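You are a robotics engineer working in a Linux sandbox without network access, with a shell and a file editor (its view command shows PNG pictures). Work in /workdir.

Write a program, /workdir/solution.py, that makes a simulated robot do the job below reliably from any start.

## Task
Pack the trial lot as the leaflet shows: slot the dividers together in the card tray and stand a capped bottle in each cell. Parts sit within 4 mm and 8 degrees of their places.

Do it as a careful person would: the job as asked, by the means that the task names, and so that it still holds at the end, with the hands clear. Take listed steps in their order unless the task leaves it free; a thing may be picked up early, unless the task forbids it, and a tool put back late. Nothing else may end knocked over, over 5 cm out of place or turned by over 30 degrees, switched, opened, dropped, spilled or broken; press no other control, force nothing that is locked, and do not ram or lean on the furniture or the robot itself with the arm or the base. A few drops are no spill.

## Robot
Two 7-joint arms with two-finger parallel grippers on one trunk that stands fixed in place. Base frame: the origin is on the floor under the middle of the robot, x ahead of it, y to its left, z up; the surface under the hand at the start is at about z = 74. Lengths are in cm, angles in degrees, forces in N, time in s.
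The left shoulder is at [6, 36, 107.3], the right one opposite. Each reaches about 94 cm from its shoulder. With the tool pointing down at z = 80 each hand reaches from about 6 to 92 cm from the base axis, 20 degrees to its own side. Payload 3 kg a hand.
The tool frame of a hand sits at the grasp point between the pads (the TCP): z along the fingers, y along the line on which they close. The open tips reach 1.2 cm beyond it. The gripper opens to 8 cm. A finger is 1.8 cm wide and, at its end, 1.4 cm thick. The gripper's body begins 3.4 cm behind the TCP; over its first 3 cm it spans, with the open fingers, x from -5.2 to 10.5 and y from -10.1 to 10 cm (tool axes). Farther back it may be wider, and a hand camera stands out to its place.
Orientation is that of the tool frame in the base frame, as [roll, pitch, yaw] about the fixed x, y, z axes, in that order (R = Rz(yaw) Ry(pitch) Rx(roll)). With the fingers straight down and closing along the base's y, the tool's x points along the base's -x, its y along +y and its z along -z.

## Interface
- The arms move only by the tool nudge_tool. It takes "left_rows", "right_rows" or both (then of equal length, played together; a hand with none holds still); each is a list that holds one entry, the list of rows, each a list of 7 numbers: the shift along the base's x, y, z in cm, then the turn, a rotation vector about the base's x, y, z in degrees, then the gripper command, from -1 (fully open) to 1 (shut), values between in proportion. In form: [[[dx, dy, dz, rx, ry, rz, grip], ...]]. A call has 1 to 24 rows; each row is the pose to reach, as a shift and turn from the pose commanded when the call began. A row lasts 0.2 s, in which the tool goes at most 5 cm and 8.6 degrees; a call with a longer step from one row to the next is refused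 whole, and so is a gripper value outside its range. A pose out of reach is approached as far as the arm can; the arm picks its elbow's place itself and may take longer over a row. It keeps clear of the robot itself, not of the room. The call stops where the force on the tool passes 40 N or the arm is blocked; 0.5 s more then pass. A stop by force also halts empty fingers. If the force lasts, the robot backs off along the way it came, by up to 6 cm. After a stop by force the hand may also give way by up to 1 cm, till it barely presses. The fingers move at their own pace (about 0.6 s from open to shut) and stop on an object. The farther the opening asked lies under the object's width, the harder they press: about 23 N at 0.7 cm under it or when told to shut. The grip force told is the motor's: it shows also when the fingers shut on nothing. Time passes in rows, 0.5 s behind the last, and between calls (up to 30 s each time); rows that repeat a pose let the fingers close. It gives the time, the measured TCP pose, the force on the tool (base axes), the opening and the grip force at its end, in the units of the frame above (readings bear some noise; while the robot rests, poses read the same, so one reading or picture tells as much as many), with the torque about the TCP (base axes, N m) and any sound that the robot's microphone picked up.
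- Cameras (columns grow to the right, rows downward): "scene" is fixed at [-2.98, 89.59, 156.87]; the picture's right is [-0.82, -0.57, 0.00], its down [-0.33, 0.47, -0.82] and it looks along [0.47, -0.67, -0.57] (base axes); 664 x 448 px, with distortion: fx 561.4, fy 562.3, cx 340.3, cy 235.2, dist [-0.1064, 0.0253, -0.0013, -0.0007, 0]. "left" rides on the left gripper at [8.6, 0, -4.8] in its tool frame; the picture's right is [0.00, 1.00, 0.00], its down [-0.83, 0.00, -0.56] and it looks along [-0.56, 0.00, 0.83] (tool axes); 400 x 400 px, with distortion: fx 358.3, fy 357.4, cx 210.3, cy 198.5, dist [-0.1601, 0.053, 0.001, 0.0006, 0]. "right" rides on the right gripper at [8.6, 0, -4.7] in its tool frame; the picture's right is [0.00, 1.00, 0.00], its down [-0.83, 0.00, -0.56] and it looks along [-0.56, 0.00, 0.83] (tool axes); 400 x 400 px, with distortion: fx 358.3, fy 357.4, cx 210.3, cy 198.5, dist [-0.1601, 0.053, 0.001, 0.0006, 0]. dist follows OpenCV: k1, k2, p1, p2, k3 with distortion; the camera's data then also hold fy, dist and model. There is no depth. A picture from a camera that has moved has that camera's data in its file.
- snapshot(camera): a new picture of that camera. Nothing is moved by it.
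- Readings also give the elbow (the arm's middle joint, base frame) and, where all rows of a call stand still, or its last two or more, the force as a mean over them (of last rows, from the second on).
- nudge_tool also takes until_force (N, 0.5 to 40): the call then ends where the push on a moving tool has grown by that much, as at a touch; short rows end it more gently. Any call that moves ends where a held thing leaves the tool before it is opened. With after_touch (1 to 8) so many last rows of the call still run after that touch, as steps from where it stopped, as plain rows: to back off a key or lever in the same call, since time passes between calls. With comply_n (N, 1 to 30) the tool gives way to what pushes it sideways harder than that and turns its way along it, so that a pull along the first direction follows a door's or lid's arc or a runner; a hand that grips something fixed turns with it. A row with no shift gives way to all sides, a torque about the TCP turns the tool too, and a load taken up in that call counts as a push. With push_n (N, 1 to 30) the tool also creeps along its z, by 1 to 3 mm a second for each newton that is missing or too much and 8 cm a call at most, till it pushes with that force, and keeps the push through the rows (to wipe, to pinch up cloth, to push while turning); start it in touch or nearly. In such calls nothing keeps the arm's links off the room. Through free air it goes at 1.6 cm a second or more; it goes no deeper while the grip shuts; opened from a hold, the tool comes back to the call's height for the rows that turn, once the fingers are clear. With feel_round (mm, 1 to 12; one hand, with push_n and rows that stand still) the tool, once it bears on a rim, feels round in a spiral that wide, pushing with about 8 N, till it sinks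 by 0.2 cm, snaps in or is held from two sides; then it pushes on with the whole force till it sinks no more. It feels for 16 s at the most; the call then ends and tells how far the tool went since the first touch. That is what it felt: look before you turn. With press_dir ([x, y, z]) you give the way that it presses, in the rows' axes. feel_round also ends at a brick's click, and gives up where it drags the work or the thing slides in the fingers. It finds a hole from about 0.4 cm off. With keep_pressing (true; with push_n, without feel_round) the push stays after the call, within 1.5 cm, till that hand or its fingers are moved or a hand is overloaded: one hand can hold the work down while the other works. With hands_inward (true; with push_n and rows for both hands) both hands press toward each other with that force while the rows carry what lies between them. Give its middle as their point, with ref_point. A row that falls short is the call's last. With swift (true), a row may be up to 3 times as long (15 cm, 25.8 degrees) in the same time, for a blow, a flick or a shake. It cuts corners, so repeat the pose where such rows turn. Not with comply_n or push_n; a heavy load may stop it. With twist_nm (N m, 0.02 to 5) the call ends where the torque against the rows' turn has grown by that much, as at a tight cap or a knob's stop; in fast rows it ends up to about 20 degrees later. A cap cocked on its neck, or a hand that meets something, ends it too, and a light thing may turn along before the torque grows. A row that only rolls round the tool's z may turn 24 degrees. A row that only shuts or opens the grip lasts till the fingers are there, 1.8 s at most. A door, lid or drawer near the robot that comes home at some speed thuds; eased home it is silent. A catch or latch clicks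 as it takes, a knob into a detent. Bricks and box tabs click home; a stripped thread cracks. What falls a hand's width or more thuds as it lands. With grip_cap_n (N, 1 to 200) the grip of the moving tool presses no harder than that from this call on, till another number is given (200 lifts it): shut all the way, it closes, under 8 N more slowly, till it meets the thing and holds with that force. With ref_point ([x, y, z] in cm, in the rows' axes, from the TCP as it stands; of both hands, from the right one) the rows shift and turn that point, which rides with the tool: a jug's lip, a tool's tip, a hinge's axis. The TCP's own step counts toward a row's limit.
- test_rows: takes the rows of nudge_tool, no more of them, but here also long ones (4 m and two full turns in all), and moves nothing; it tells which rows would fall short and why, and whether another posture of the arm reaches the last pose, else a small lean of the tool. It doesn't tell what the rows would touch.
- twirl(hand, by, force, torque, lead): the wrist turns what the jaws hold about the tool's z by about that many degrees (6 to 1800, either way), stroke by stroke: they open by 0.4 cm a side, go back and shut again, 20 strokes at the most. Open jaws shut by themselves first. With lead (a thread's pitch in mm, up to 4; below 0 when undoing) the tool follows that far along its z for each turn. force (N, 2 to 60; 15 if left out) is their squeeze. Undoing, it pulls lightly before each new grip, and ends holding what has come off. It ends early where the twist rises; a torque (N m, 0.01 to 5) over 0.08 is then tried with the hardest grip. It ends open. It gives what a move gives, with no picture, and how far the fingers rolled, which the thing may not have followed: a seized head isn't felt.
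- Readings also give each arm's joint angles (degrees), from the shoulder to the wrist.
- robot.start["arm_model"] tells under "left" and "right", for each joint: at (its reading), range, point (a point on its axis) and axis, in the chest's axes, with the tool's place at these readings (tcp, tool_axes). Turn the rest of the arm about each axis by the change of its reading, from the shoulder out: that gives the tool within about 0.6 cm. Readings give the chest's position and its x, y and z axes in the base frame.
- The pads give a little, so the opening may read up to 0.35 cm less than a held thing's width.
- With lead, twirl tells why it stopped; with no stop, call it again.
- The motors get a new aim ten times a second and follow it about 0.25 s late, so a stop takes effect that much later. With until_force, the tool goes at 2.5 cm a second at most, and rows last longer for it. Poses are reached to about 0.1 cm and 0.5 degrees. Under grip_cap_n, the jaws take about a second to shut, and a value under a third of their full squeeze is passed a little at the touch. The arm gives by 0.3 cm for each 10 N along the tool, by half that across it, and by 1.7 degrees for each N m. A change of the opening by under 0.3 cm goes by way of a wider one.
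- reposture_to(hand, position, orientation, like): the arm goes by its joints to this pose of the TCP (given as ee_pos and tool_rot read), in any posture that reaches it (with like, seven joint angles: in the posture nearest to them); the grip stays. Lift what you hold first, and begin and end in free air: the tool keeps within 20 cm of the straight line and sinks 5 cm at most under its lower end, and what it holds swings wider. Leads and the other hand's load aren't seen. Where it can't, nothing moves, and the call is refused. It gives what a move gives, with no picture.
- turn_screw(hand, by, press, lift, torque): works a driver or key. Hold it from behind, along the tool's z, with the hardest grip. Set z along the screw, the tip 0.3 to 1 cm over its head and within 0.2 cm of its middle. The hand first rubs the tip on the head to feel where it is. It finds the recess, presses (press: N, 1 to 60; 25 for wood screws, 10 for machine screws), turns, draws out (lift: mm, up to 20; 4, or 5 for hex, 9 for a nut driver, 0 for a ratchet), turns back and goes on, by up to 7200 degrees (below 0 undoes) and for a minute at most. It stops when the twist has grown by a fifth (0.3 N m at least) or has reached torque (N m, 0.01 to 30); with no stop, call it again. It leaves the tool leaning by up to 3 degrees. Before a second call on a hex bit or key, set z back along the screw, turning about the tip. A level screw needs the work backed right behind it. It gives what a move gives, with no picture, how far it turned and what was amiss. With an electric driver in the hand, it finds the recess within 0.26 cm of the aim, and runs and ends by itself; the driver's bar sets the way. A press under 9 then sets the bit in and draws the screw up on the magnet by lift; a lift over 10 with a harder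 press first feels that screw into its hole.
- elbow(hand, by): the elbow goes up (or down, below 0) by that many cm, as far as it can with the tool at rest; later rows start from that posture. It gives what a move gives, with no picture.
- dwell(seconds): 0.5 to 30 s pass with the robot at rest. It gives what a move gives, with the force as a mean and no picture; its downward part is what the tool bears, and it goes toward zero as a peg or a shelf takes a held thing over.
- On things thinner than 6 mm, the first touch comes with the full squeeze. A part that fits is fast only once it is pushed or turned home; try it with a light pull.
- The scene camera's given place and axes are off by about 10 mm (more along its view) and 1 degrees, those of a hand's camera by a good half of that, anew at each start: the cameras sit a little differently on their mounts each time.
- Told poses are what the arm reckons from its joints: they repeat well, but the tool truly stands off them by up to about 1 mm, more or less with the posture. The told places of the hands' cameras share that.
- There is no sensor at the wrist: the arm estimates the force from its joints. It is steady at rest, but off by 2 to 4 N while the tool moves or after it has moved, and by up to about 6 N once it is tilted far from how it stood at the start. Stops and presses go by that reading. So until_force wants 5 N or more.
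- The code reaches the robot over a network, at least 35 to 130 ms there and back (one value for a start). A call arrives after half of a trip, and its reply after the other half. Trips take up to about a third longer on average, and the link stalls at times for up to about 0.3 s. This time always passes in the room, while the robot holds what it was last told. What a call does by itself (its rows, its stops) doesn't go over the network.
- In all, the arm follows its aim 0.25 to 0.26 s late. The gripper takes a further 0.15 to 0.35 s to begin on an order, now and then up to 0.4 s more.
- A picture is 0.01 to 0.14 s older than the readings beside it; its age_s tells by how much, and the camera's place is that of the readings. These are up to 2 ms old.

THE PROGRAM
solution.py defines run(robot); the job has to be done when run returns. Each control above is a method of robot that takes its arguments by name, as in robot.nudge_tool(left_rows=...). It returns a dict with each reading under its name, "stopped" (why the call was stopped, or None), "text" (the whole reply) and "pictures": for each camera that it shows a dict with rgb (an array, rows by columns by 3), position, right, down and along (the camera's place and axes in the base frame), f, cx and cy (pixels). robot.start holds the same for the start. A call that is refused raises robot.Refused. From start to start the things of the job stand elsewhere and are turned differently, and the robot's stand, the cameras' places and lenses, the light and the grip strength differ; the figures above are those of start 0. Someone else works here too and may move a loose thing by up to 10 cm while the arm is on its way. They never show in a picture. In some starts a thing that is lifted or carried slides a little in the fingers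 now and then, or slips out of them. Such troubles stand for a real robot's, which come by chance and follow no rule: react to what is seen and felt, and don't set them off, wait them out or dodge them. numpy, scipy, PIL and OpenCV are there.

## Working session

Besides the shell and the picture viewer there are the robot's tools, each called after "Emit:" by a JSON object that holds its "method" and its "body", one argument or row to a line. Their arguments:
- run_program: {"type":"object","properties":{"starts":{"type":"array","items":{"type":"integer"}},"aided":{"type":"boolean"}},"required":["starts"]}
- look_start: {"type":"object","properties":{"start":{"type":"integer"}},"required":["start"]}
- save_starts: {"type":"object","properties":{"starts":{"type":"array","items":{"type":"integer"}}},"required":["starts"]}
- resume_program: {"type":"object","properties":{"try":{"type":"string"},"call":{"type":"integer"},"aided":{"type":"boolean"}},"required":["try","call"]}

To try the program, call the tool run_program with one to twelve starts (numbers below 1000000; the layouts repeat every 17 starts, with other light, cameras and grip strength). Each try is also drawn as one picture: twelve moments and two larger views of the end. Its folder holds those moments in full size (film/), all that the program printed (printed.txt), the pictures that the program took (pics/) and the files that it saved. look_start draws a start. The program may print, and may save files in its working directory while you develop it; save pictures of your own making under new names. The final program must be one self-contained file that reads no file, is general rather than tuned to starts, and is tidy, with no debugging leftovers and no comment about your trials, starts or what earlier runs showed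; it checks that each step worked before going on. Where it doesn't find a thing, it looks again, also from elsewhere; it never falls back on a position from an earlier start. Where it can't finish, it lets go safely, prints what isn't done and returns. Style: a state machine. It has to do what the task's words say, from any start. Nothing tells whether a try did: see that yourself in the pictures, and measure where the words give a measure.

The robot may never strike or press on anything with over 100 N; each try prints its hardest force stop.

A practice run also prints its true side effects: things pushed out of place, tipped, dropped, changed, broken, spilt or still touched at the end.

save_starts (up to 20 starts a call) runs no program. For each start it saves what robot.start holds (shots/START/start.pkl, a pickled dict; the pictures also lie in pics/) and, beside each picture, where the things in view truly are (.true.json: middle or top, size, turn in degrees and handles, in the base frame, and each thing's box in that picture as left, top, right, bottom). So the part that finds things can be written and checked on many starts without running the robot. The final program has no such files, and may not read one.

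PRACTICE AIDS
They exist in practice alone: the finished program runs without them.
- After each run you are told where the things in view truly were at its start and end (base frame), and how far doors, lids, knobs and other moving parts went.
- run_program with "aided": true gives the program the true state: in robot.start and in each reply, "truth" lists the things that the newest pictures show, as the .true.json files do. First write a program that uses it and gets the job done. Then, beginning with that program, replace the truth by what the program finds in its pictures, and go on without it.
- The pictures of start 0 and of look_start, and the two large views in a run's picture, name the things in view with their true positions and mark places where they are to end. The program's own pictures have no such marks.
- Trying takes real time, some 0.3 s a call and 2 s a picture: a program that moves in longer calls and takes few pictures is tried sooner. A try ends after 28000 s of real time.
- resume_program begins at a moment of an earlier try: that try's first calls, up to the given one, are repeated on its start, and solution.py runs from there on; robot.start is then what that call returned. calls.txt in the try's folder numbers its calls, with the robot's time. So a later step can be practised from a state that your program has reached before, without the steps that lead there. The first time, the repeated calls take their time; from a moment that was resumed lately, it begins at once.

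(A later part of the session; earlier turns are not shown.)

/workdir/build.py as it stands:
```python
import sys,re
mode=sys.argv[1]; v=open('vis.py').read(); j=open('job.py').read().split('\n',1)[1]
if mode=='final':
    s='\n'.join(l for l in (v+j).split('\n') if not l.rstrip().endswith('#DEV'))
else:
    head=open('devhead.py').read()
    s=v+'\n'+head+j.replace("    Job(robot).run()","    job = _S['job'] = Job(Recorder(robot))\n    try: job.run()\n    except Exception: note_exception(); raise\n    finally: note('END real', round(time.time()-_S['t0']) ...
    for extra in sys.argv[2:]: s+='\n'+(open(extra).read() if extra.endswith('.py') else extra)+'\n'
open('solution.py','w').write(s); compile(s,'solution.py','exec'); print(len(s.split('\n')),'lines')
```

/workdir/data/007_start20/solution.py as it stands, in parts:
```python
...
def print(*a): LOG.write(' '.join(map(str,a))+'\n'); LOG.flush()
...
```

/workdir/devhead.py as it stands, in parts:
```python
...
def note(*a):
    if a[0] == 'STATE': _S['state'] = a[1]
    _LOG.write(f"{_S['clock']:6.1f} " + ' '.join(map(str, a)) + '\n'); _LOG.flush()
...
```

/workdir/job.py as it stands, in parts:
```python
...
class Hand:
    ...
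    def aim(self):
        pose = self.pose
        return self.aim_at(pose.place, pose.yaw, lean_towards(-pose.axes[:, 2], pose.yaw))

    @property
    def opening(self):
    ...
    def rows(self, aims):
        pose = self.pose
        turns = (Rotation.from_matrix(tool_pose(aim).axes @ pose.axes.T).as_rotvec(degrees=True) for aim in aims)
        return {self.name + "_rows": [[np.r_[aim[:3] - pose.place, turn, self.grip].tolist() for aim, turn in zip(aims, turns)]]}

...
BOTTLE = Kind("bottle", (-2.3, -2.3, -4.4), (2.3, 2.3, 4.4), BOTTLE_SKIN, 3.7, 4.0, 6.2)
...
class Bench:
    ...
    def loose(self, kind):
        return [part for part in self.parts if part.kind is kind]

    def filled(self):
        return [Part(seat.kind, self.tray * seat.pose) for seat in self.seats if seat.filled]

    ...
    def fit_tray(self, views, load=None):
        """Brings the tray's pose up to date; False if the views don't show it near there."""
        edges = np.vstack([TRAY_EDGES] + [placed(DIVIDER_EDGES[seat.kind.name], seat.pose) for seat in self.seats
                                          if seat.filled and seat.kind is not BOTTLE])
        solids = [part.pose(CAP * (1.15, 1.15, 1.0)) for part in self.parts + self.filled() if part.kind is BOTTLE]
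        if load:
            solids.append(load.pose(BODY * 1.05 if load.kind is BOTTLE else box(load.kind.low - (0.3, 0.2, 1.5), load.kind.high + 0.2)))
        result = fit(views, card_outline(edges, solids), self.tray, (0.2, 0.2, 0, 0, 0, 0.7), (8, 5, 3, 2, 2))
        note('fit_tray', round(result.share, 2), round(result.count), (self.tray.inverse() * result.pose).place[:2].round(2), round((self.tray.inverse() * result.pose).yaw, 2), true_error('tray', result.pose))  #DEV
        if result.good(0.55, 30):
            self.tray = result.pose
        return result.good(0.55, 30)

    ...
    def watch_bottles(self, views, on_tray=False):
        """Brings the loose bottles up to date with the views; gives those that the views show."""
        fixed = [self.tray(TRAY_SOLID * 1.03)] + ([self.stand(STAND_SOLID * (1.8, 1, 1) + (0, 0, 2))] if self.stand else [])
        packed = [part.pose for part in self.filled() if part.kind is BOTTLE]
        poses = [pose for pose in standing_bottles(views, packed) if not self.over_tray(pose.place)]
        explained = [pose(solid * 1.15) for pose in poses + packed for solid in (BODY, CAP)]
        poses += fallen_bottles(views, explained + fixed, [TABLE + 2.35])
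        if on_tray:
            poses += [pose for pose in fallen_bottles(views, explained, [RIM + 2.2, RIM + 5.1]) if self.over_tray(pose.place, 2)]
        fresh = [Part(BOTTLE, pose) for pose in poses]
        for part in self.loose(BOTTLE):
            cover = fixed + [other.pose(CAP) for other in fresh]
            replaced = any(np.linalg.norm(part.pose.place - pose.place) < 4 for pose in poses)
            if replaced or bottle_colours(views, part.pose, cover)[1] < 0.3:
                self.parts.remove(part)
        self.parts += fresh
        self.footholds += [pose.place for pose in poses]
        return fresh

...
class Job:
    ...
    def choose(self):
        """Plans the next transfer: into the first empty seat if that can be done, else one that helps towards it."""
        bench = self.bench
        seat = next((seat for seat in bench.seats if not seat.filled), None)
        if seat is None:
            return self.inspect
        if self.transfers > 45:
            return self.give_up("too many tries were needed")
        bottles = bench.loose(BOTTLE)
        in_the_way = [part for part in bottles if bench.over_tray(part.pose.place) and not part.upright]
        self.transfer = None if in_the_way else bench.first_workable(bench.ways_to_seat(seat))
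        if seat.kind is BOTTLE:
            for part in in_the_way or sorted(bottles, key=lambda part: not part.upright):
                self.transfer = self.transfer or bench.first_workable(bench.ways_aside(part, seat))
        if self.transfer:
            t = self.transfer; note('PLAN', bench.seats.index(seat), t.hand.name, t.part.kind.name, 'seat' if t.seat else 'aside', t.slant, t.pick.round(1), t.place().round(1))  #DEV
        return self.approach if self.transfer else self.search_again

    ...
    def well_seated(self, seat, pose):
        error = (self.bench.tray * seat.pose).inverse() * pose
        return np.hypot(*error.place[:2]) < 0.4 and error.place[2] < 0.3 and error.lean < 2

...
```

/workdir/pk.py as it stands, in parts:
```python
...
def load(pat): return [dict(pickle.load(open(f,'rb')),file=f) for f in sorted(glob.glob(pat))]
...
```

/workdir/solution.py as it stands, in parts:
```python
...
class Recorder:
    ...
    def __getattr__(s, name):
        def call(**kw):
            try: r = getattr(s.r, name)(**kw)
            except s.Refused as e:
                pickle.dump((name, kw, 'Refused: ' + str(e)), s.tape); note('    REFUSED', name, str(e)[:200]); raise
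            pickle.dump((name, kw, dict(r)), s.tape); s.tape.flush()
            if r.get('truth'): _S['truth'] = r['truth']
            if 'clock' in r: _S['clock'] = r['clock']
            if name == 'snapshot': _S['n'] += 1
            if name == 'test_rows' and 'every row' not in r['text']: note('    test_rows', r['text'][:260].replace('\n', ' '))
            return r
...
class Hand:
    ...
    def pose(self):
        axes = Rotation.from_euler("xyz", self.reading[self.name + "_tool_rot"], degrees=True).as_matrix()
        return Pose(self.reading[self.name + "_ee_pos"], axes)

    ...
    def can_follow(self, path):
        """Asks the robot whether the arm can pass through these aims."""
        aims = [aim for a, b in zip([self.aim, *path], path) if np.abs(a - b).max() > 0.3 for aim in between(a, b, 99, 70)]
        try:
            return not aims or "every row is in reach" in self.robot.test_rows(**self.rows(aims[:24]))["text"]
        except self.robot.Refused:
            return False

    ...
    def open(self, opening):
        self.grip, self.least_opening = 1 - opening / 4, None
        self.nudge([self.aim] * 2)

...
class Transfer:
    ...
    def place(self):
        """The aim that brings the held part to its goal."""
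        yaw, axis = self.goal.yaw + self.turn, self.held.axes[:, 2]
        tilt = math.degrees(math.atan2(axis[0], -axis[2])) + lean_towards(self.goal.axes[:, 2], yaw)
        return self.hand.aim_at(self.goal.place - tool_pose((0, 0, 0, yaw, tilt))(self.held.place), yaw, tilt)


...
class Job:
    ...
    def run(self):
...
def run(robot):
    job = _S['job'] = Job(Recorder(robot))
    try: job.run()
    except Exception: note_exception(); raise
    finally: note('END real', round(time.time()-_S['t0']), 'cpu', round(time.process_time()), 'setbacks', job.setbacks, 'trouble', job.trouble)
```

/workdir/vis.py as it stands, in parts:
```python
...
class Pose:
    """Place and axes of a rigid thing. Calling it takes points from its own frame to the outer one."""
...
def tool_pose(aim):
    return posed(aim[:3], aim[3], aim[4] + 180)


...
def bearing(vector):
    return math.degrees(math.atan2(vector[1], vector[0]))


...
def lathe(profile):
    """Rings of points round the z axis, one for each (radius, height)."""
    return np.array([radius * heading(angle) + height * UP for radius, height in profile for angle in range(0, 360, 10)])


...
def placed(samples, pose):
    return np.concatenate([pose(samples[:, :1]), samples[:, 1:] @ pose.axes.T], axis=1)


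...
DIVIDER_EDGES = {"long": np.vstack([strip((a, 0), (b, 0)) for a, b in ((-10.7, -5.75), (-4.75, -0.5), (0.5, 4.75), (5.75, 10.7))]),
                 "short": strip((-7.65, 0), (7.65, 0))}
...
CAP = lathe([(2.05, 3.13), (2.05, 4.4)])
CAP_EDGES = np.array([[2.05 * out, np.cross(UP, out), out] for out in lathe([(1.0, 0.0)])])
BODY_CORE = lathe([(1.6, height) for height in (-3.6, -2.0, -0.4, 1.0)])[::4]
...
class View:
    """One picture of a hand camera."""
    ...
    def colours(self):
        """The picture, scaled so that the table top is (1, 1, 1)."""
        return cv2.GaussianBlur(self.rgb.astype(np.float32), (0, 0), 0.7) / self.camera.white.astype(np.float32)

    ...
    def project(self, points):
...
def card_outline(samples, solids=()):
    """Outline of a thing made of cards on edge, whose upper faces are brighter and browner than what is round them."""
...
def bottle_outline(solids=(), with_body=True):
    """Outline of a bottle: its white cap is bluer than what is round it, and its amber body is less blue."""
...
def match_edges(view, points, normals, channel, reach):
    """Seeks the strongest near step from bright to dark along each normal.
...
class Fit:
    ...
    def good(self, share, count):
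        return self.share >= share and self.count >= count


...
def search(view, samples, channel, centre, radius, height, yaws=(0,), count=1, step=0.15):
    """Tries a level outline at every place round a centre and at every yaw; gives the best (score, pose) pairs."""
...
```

```bash
cd /workdir
head -20 runs/008_start1/calls.txt | cut -c1-150; grep -n "left the tool" runs/008_start1/calls.txt | cut -c1-200; wc -l runs/008_start1/calls.txt; du -sh runs/008_start1/*
cat > rp.py <<'EOF'
"""offline replay of a tape"""
import pickle, os, sys, types, importlib.util, tempfile, numpy as np
class Stop(BaseException): pass
class Refused(Exception): pass
def load_tape(run):
    f = open(f'/workdir/runs/{run}/tape.pkl', 'rb'); start = pickle.load(f); calls = []
    while True:
        try: calls.append(pickle.load(f))
        except Exception: break
    return start, calls
def module(path):
    cwd = os.getcwd(); os.makedirs('/workdir/tmp/rp', exist_ok=True); os.chdir('/workdir/tmp/rp')
    spec = importlib.util.spec_from_file_location('sol', path); m = importlib.util.module_from_spec(spec); sys.modules['sol'] = m; spec.loader.exec_module(m)
    os.chdir(cwd); return m
class Tape:
    Refused = Refused
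    def __init__(s, run, until=10**9, skip_tests=False):
        s.start, s.calls = load_tape(run); s.k = 0; s.until = until; s.skip_tests = skip_tests
    def __getattr__(s, name):
        def call(**kw):
            if s.skip_tests:
                if name == 'test_rows': return dict(text='every row is in reach')
                while s.k < len(s.calls) and s.calls[s.k][0] == 'test_rows': s.k += 1
            if s.k >= min(s.until, len(s.calls)): raise Stop('end')
            n, k, r = s.calls[s.k]
            if n != name: raise Stop(f'diverged at {s.k}: {name} vs {n}')
            s.k += 1
            if isinstance(r, str): raise Refused(r)
            return r
        return call
def replay(run, until=10**9, path=None, clock=None):
    m = module(path or f'/workdir/runs/{run}/solution.py'); t = Tape(run, until)
    if clock is not None: t.until = next(i for i, c in enumerate(t.calls) if isinstance(c[2], dict) and c[2].get('clock', 0) > clock + 0.05)
    cwd = os.getcwd(); os.chdir('/workdir/tmp/rp')
    m.pickle = types.SimpleNamespace(dump=lambda *a: None, dumps=pickle.dumps, loads=pickle.loads)
    try: m.run(t)
    except Stop as e: print('stop:', e, 'call', t.k)
    os.chdir(cwd)
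    return m, m._S['job'], t
EOF
cat > tmp/a.py <<'EOF'
import sys; sys.path.insert(0,'/workdir')
import rp, numpy as np
m, job, t = rp.replay('008_start1', clock=810)
b = job.bench
print(len(t.calls), [(p.kind.name, p.pose.place.round(1), p.pose.axes[:,2].round(2)) for p in b.parts])
print(b.leaflet[[0,-1]], [f for f in b.leaflet if f[2]<74.1][:3])
EOF
time python3 tmp/a.py
```

```text
1 3.2 s nudge_tool
2 6.0 s nudge_tool
3 6.1 s test_rows
4 8.2 s nudge_tool
5 8.3 s snapshot
6 8.4 s test_rows
7 11.0 s nudge_tool
8 11.1 s snapshot
9 11.2 s test_rows
10 13.9 s nudge_tool
11 14.0 s snapshot
12 14.1 s test_rows
13 16.7 s nudge_tool
14 16.9 s snapshot
15 17.0 s test_rows
16 19.6 s nudge_tool
17 19.7 s snapshot
18 19.8 s test_rows
19 22.4 s nudge_tool
20 22.6 s snapshot
628 runs/008_start1/calls.txt
16K	runs/008_start1/calls.txt
2.9M	runs/008_start1/film
1.4M	runs/008_start1/film.png
36K	runs/008_start1/log.txt
37M	runs/008_start1/pics
4.0K	runs/008_start1/printed.txt
72K	runs/008_start1/solution.py
86M	runs/008_start1/tape.pkl
stop: end call 544
628 [('bottle', array([84.9, -4.2, 76.3]), array([-0.31, -0.95,  0.01]))]
[[ 89.57873713  -8.53643553  74.        ]
 [103.16061343  33.9414672  101.        ]] [array([89.57873713, -8.53643553, 74.        ]), array([89.70947074, -7.04214348, 74.        ]), array([89.84020436, -5.54785144, 74.        ])]
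real	0m22.598s
user	0m24.246s
sys	0m1.738s
```

```bash
cd /workdir && grep "^ 736" runs/008_start6/log.txt | sed 's/np.float32//g' | cut -c1-200; grep "hold " runs/008_start6/log.txt | sed 's/np.float32//g' | head -24 | cut -c1-120
cat > dv.py <<'EOF'
import cv2, numpy as np
def draw(m, view, outline=None, pose=None, scale=2, reach=2, extra=()):
    im = cv2.resize(view.rgb[..., ::-1], None, fx=scale, fy=scale, interpolation=cv2.INTER_CUBIC)
    for o, p in ([(outline, pose)] if outline else []) + list(extra):
        pts, nor, ch = o(view, p)
        if not len(pts): continue
        sh, w, _ = m.match_edges(view, pts, nor, ch, reach)
        for q, s, ww in zip(view.project(pts), sh, w):
            c = (0, 255, 0) if ww > 0.5 and abs(s) < 1.4 else (0, 255, 255) if ww > 0.1 and abs(s) < 1.4 else (0, 0, 255)
            cv2.circle(im, tuple(int(round((v + 0.5) * scale - 0.5)) for v in q), 1, c, -1)
    return im
def view_at(m, job, t, k=None):
    """the last snapshot at or before call k"""
    k = t.k if k is None else k
    i = max(i for i in range(k) if t.calls[i][0] == 'snapshot'); name = t.calls[i][1]['camera']
    r = [c[2] for c in t.calls[:i] if isinstance(c[2], dict) and name + '_ee_pos' in c[2]][-1]
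    hand = [h for h in job.bench.hands if h.name == name][0]
    tool = m.Pose(r[name + '_ee_pos'], m.Rotation.from_euler('xyz', r[name + '_tool_rot'], degrees=True).as_matrix())
    v = m.View(t.calls[i][2]['pictures'][name], hand.camera, tool, r[name + '_opening']); v.tool = tool
    return v
EOF
cat > tmp/a.py <<'EOF'
import sys; sys.path.insert(0,'/workdir')
import rp, dv, numpy as np, cv2
m, job, t = rp.replay('008_start6', clock=713.4)
b = job.bench; v = dv.view_at(m, job, t)
edges = np.vstack([m.TRAY_EDGES] + [m.placed(m.DIVIDER_EDGES[s.kind.name], s.pose) for s in b.seats[:5]])
solids = [p.pose(m.CAP * (1.15, 1.15, 1.0)) for p in b.filled() if p.kind is m.BOTTLE]
held = v.tool * job.transfer.held
a = dv.draw(m, v, m.card_outline(edges, solids + [held(m.BODY * 1.05)]), b.tray, extra=[(m.bottle_outline(), held)])
m, job, t = rp.replay('008_start6', clock=736.2)
b = job.bench; v = dv.view_at(m, job, t)
c = dv.draw(m, v, extra=[(m.bottle_outline(with_body=False), b.tray * s.pose) for s in b.seats[5:]])
cv2.imwrite('tmp/a.png', np.hstack([a, c]))
EOF
python3 tmp/a.py
```

```text
 736.2     pic 131
 736.2 fit_tray 0.87 832 [-0.16 -0.02] 0.05 <err [ 0.09  0.03 -0.  ] 0.1>
 736.2   sitting [(0.99), (0.99), (0.48)] 119 [ 0.06 -0.01  0.26] 0.0 0.0 <true [-5.    0.94 -0.  ] tilt 0>
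 736.2   sitting [(1.0), (1.0), (1.0)] 120 [-0.02 -0.04  0.26] 0.0 0.0 <true [ 0.18  0.12 -0.  ] tilt 0>
 736.2   sitting [(0.97), (0.97), (0.97)] 116 [-0.02  0.08  0.14] 0.0 0.0 <true [ 0.07 -0.11 -0.  ] tilt 0>
 736.2   sitting [(0.86), (0.87), (0.87)] 85 [0.02 0.1  0.22] 0.0 0.0 <true [-0.04 -0.03 -0.  ] tilt 0>
 736.2   sitting [(1.0), (1.0), (0.44)] 120 [0.11 0.   0.29] 0.0 0.0 <true [ 0.12  0.03 -0.  ] tilt 0>
 736.2   sitting [(0.98), (0.98), (0.98)] 118 [-0.07 -0.09  0.21] 0.0 0.0 <true [ 0.21  0.11 -0.  ] tilt 0>
 736.2   sitting [(1.0), (1.0), (1.0)] 120 [-0.14 -0.12  0.38] 0.0 0.0 <true [ 0.29  0.09 -0.  ] tilt 0>
 736.2   sitting [(0.94), (0.94), (0.93)] 113 [-0.09 -0.12  0.07] 0.0 0.0 <true [ 0.18  0.07 -0.  ] tilt 0>
 736.2   sitting [(0.98), (0.98), (0.49)] 118 [0.13 0.05 0.33] 0.0 0.0 <true [-5.06  0.83 -0.  ] tilt 0>
 736.2   sitting [(0.98), (0.98), (0.98)] 117 [-0.   -0.08  0.26] 0.0 0.0 <true [ 0.13  0.01 -0.  ] tilt 0>
 736.2   sitting [(1.0), (1.0), (1.0)] 120 [-0.1  -0.13  0.16] 0.0 0.0 <true [ 0.22  0.08 -0.  ] tilt 0>
 736.2   sitting [(0.84), (0.8), (0.8)] 101 [-0.06 -0.17  0.08] 0.0 0.0 <true [ 0.1   0.16 -0.  ] tilt 0>
 736.2 SETBACK choose a bottle does not sit right
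 736.2 STATE choose
 736.2 PLAN 11 left bottle seat 0 [ 46.1  18.4  83.1 -53.9   0. ] [ 46.   18.3  82.7 -53.9   0. ]
 736.2 STATE approach
 359.1   hold [(1.0), (0.73)] [-0.15  0.09  0.2 ] 0.2 <err [11.8  -2.52 11.58] tilt 0>
 364.1   hold [(0.91), (0.91)] [0.01 0.   0.03] 0.1 <err [-15.39  15.32  11.65] tilt 0>
 390.2   hold [(0.9), (0.61)] [-0.12  0.07  0.15] 0.2 <err [-0.14 -0.11  0.15] tilt 0>
 394.4   hold [(0.92), (0.92)] [0.01 0.   0.01] 0.1 <err [-0.13 -0.08  0.11] tilt 0>
 421.9   hold [(0.87), (0.5)] [-0.1   0.08  0.15] 0.2 <err [-0.21 -0.01  0.14] tilt 0>
 427.4   hold [(0.93), (0.93)] [-0.    0.   -0.02] 0.0 <err [-0.16 -0.07  0.1 ] tilt 1>
 458.1   hold [(0.87), (0.59)] [0.02 0.07 0.1 ] 0.2 <err [-0.06  0.09  0.16] tilt 0>
 461.3   hold [(0.56), (0.3)] [-0.01  0.   -0.06] 0.1 <err [-0.04  0.06  0.08] tilt 1>
 487.1   hold [(0.79), (0.53)] [0.   0.07 0.01] 0.1 <err [-0.04  0.13  0.1 ] tilt 1>
 490.1   hold [(0.56), (0.56)] [-0.   -0.    0.02] 0.0 <err [-0.01  0.1   0.09] tilt 0>
 517.7   hold [(0.98), (0.71)] [-0.14  0.1   0.17] 0.4 <err [-0.19 -0.07  0.2 ] tilt 0>
 522.3   hold [(0.91), (0.91)] [0.   0.   0.02] 0.1 <err [-0.23 -0.05  0.19] tilt 0>
 548.8   hold [(0.98), (0.7)] [-0.18  0.07  0.16] 0.4 <err [-0.18 -0.03  0.16] tilt 0>
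 553.2   hold [(0.87), (0.87)] [ 0.   -0.   -0.01] 0.0 <err [-0.13 -0.12  0.12] tilt 1>
 579.6   hold [(0.87), (0.53)] [-0.08  0.13  0.14] 0.2 <err [-0.2  -0.07  0.13] tilt 1>
 584.1   hold [(0.87), (0.87)] [-0.01 -0.   -0.01] 0.0 <err [-0.09 -0.03  0.05] tilt 1>
 615.6   hold [(1.0), (0.71)] [-0.1   0.09  0.17] 0.3 <err [ 15.54 -18.43  11.05] tilt 0>
 618.7   hold [(0.66), (0.3)] [-0.   -0.    0.02] 0.0 <err [-0.88 -5.22 11.03] tilt 0>
 649.2   hold [(1.0), (0.74)] [-0.17  0.06  0.2 ] 0.3 <err [-0.14 -0.01  0.18] tilt 0>
 654.2   hold [(0.83), (0.83)] [0.   0.   0.01] 0.0 <err [-0.13 -0.    0.18] tilt 1>
 679.1   hold [(0.9), (0.63)] [-0.09  0.07  0.13] 0.4 <err [-0.17 -0.03  0.18] tilt 0>
 682.5   hold [(0.8), (0.8)] [ 0.   -0.    0.03] 0.0 <err [-0.14 -0.05  0.13] tilt 1>
 708.6   hold [(1.0), (0.71)] [-0.19  0.13  0.19] 0.4 <err [-0.21 -0.11  0.24] tilt 0>
 713.4   hold [(0.79), (0.81)] [0.   0.   0.04] 0.1 <err [-0.15 -0.07  0.24] tilt 1>
stop: end call 459
stop: end call 473
```

View /workdir/tmp/a.png

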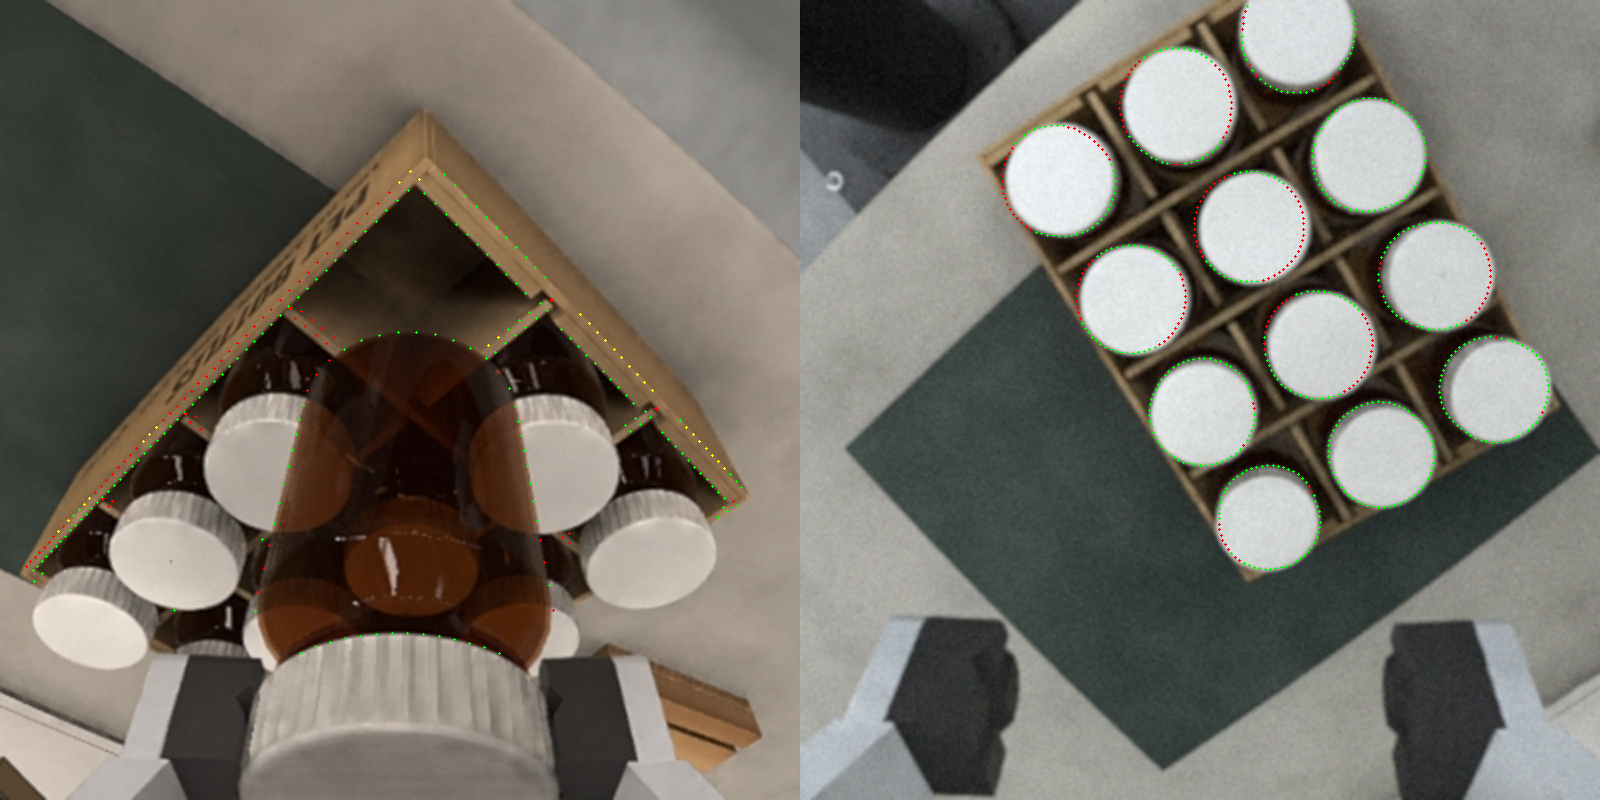

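```bash
cd /workdir && python3 - <<'EOF'
s=open('job.py').read()
def rep(a,b):
    global s
    assert s.count(a)==1,(s.count(a),a); s=s.replace(a,b)
rep('''        pose = self.pose
        turns = (Rotation.from_matrix(tool_pose(aim).axes @ pose.axes.T).as_rotvec(degrees=True) for aim in aims)
        return {self.name + "_rows": [[np.r_[aim[:3] - pose.place, turn, self.grip].tolist() for aim, turn in zip(aims, turns)]]}
''','''        pose, turn, rows = self.pose, np.zeros(3), []
        for aim in aims:
            short = Rotation.from_matrix(tool_pose(aim).axes @ pose.axes.T).as_rotvec(degrees=True)
            long = short * (1 - 360 / max(np.linalg.norm(short), 1e-6))
            turn = short if np.linalg.norm(short - turn) < np.linalg.norm(long - turn) else long
            rows.append(np.r_[aim[:3] - pose.place, turn, self.grip].tolist())
        return {self.name + "_rows": [rows]}
''')
rep('''        solids = [part.pose(CAP * (1.15, 1.15, 1.0)) for part in self.parts + self.filled() if part.kind is BOTTLE]
''','''        solids = [part.pose(TOP * (1.1, 1.1, 1.0)) for part in self.parts + self.filled() if part.kind is BOTTLE]
''')
rep('''        if result.good(0.55, 30):
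            self.tray = result.pose
        return result.good(0.55, 30)''','''        if result.good(0.45, 30):
            self.tray = result.pose
        return result.good(0.45, 30)''')
rep('''        return np.hypot(*error.place[:2]) < 0.4 and error.place[2] < 0.3 and error.lean < 2''',
'''        if seat.kind is BOTTLE:
            return np.hypot(*error.place[:2]) < 0.6 and error.place[2] < 0.8
        return np.hypot(*error.place[:2]) < 0.4 and error.place[2] < 0.3 and error.lean < 2''')
rep('''        self.parts += fresh
''','''        self.parts += fresh
        if len(views) > 1 or any(not part.upright for part in fresh): note('  watch', [(p.pose.place.round(1).tolist(), round(p.pose.lean), round(bearing(p.pose.axes[:, 2]))) for p in fresh if not p.upright], 'loose', len(self.loose(BOTTLE)))  #DEV
''')
open('job.py','w').write(s)
s=open('vis.py').read()
rep('''CAP_EDGES =''','''TOP = lathe([(2.2, 1.55), (2.05, 4.4)])
CAP_EDGES =''')
open('vis.py','w').write(s)
EOF
cat > summ.py <<'EOF'
import sys,glob,re
for d in sorted(glob.glob(f'runs/{sys.argv[1]}_start*'), key=lambda d:int(d.split('start')[1])):
    L=open(d+'/log.txt').read().split('\n'); print('==',d, [l for l in L if 'END' in l][-1:] , 'first plan', [l[:6] for l in L if 'PLAN' in l][:1])
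    for l in L:
        if re.search(r'SETBACK|Trace|Error|REFUSED|aside|shift|no grip|left the tool|out of reach|heard|search_again|watch \[\(', l) or re.search(r'lowered [1-9]',l) or ('TEXT' in l and 'as much as' not in l): print('  ',l[:200])
    n=sum('test_rows' in l for l in L); r=sum('  refused' in l for l in L)
    if n or r: print('   test_rows fails',n,'refused',r)
EOF
python3 build.py dev
```

```text
1429 lines
```

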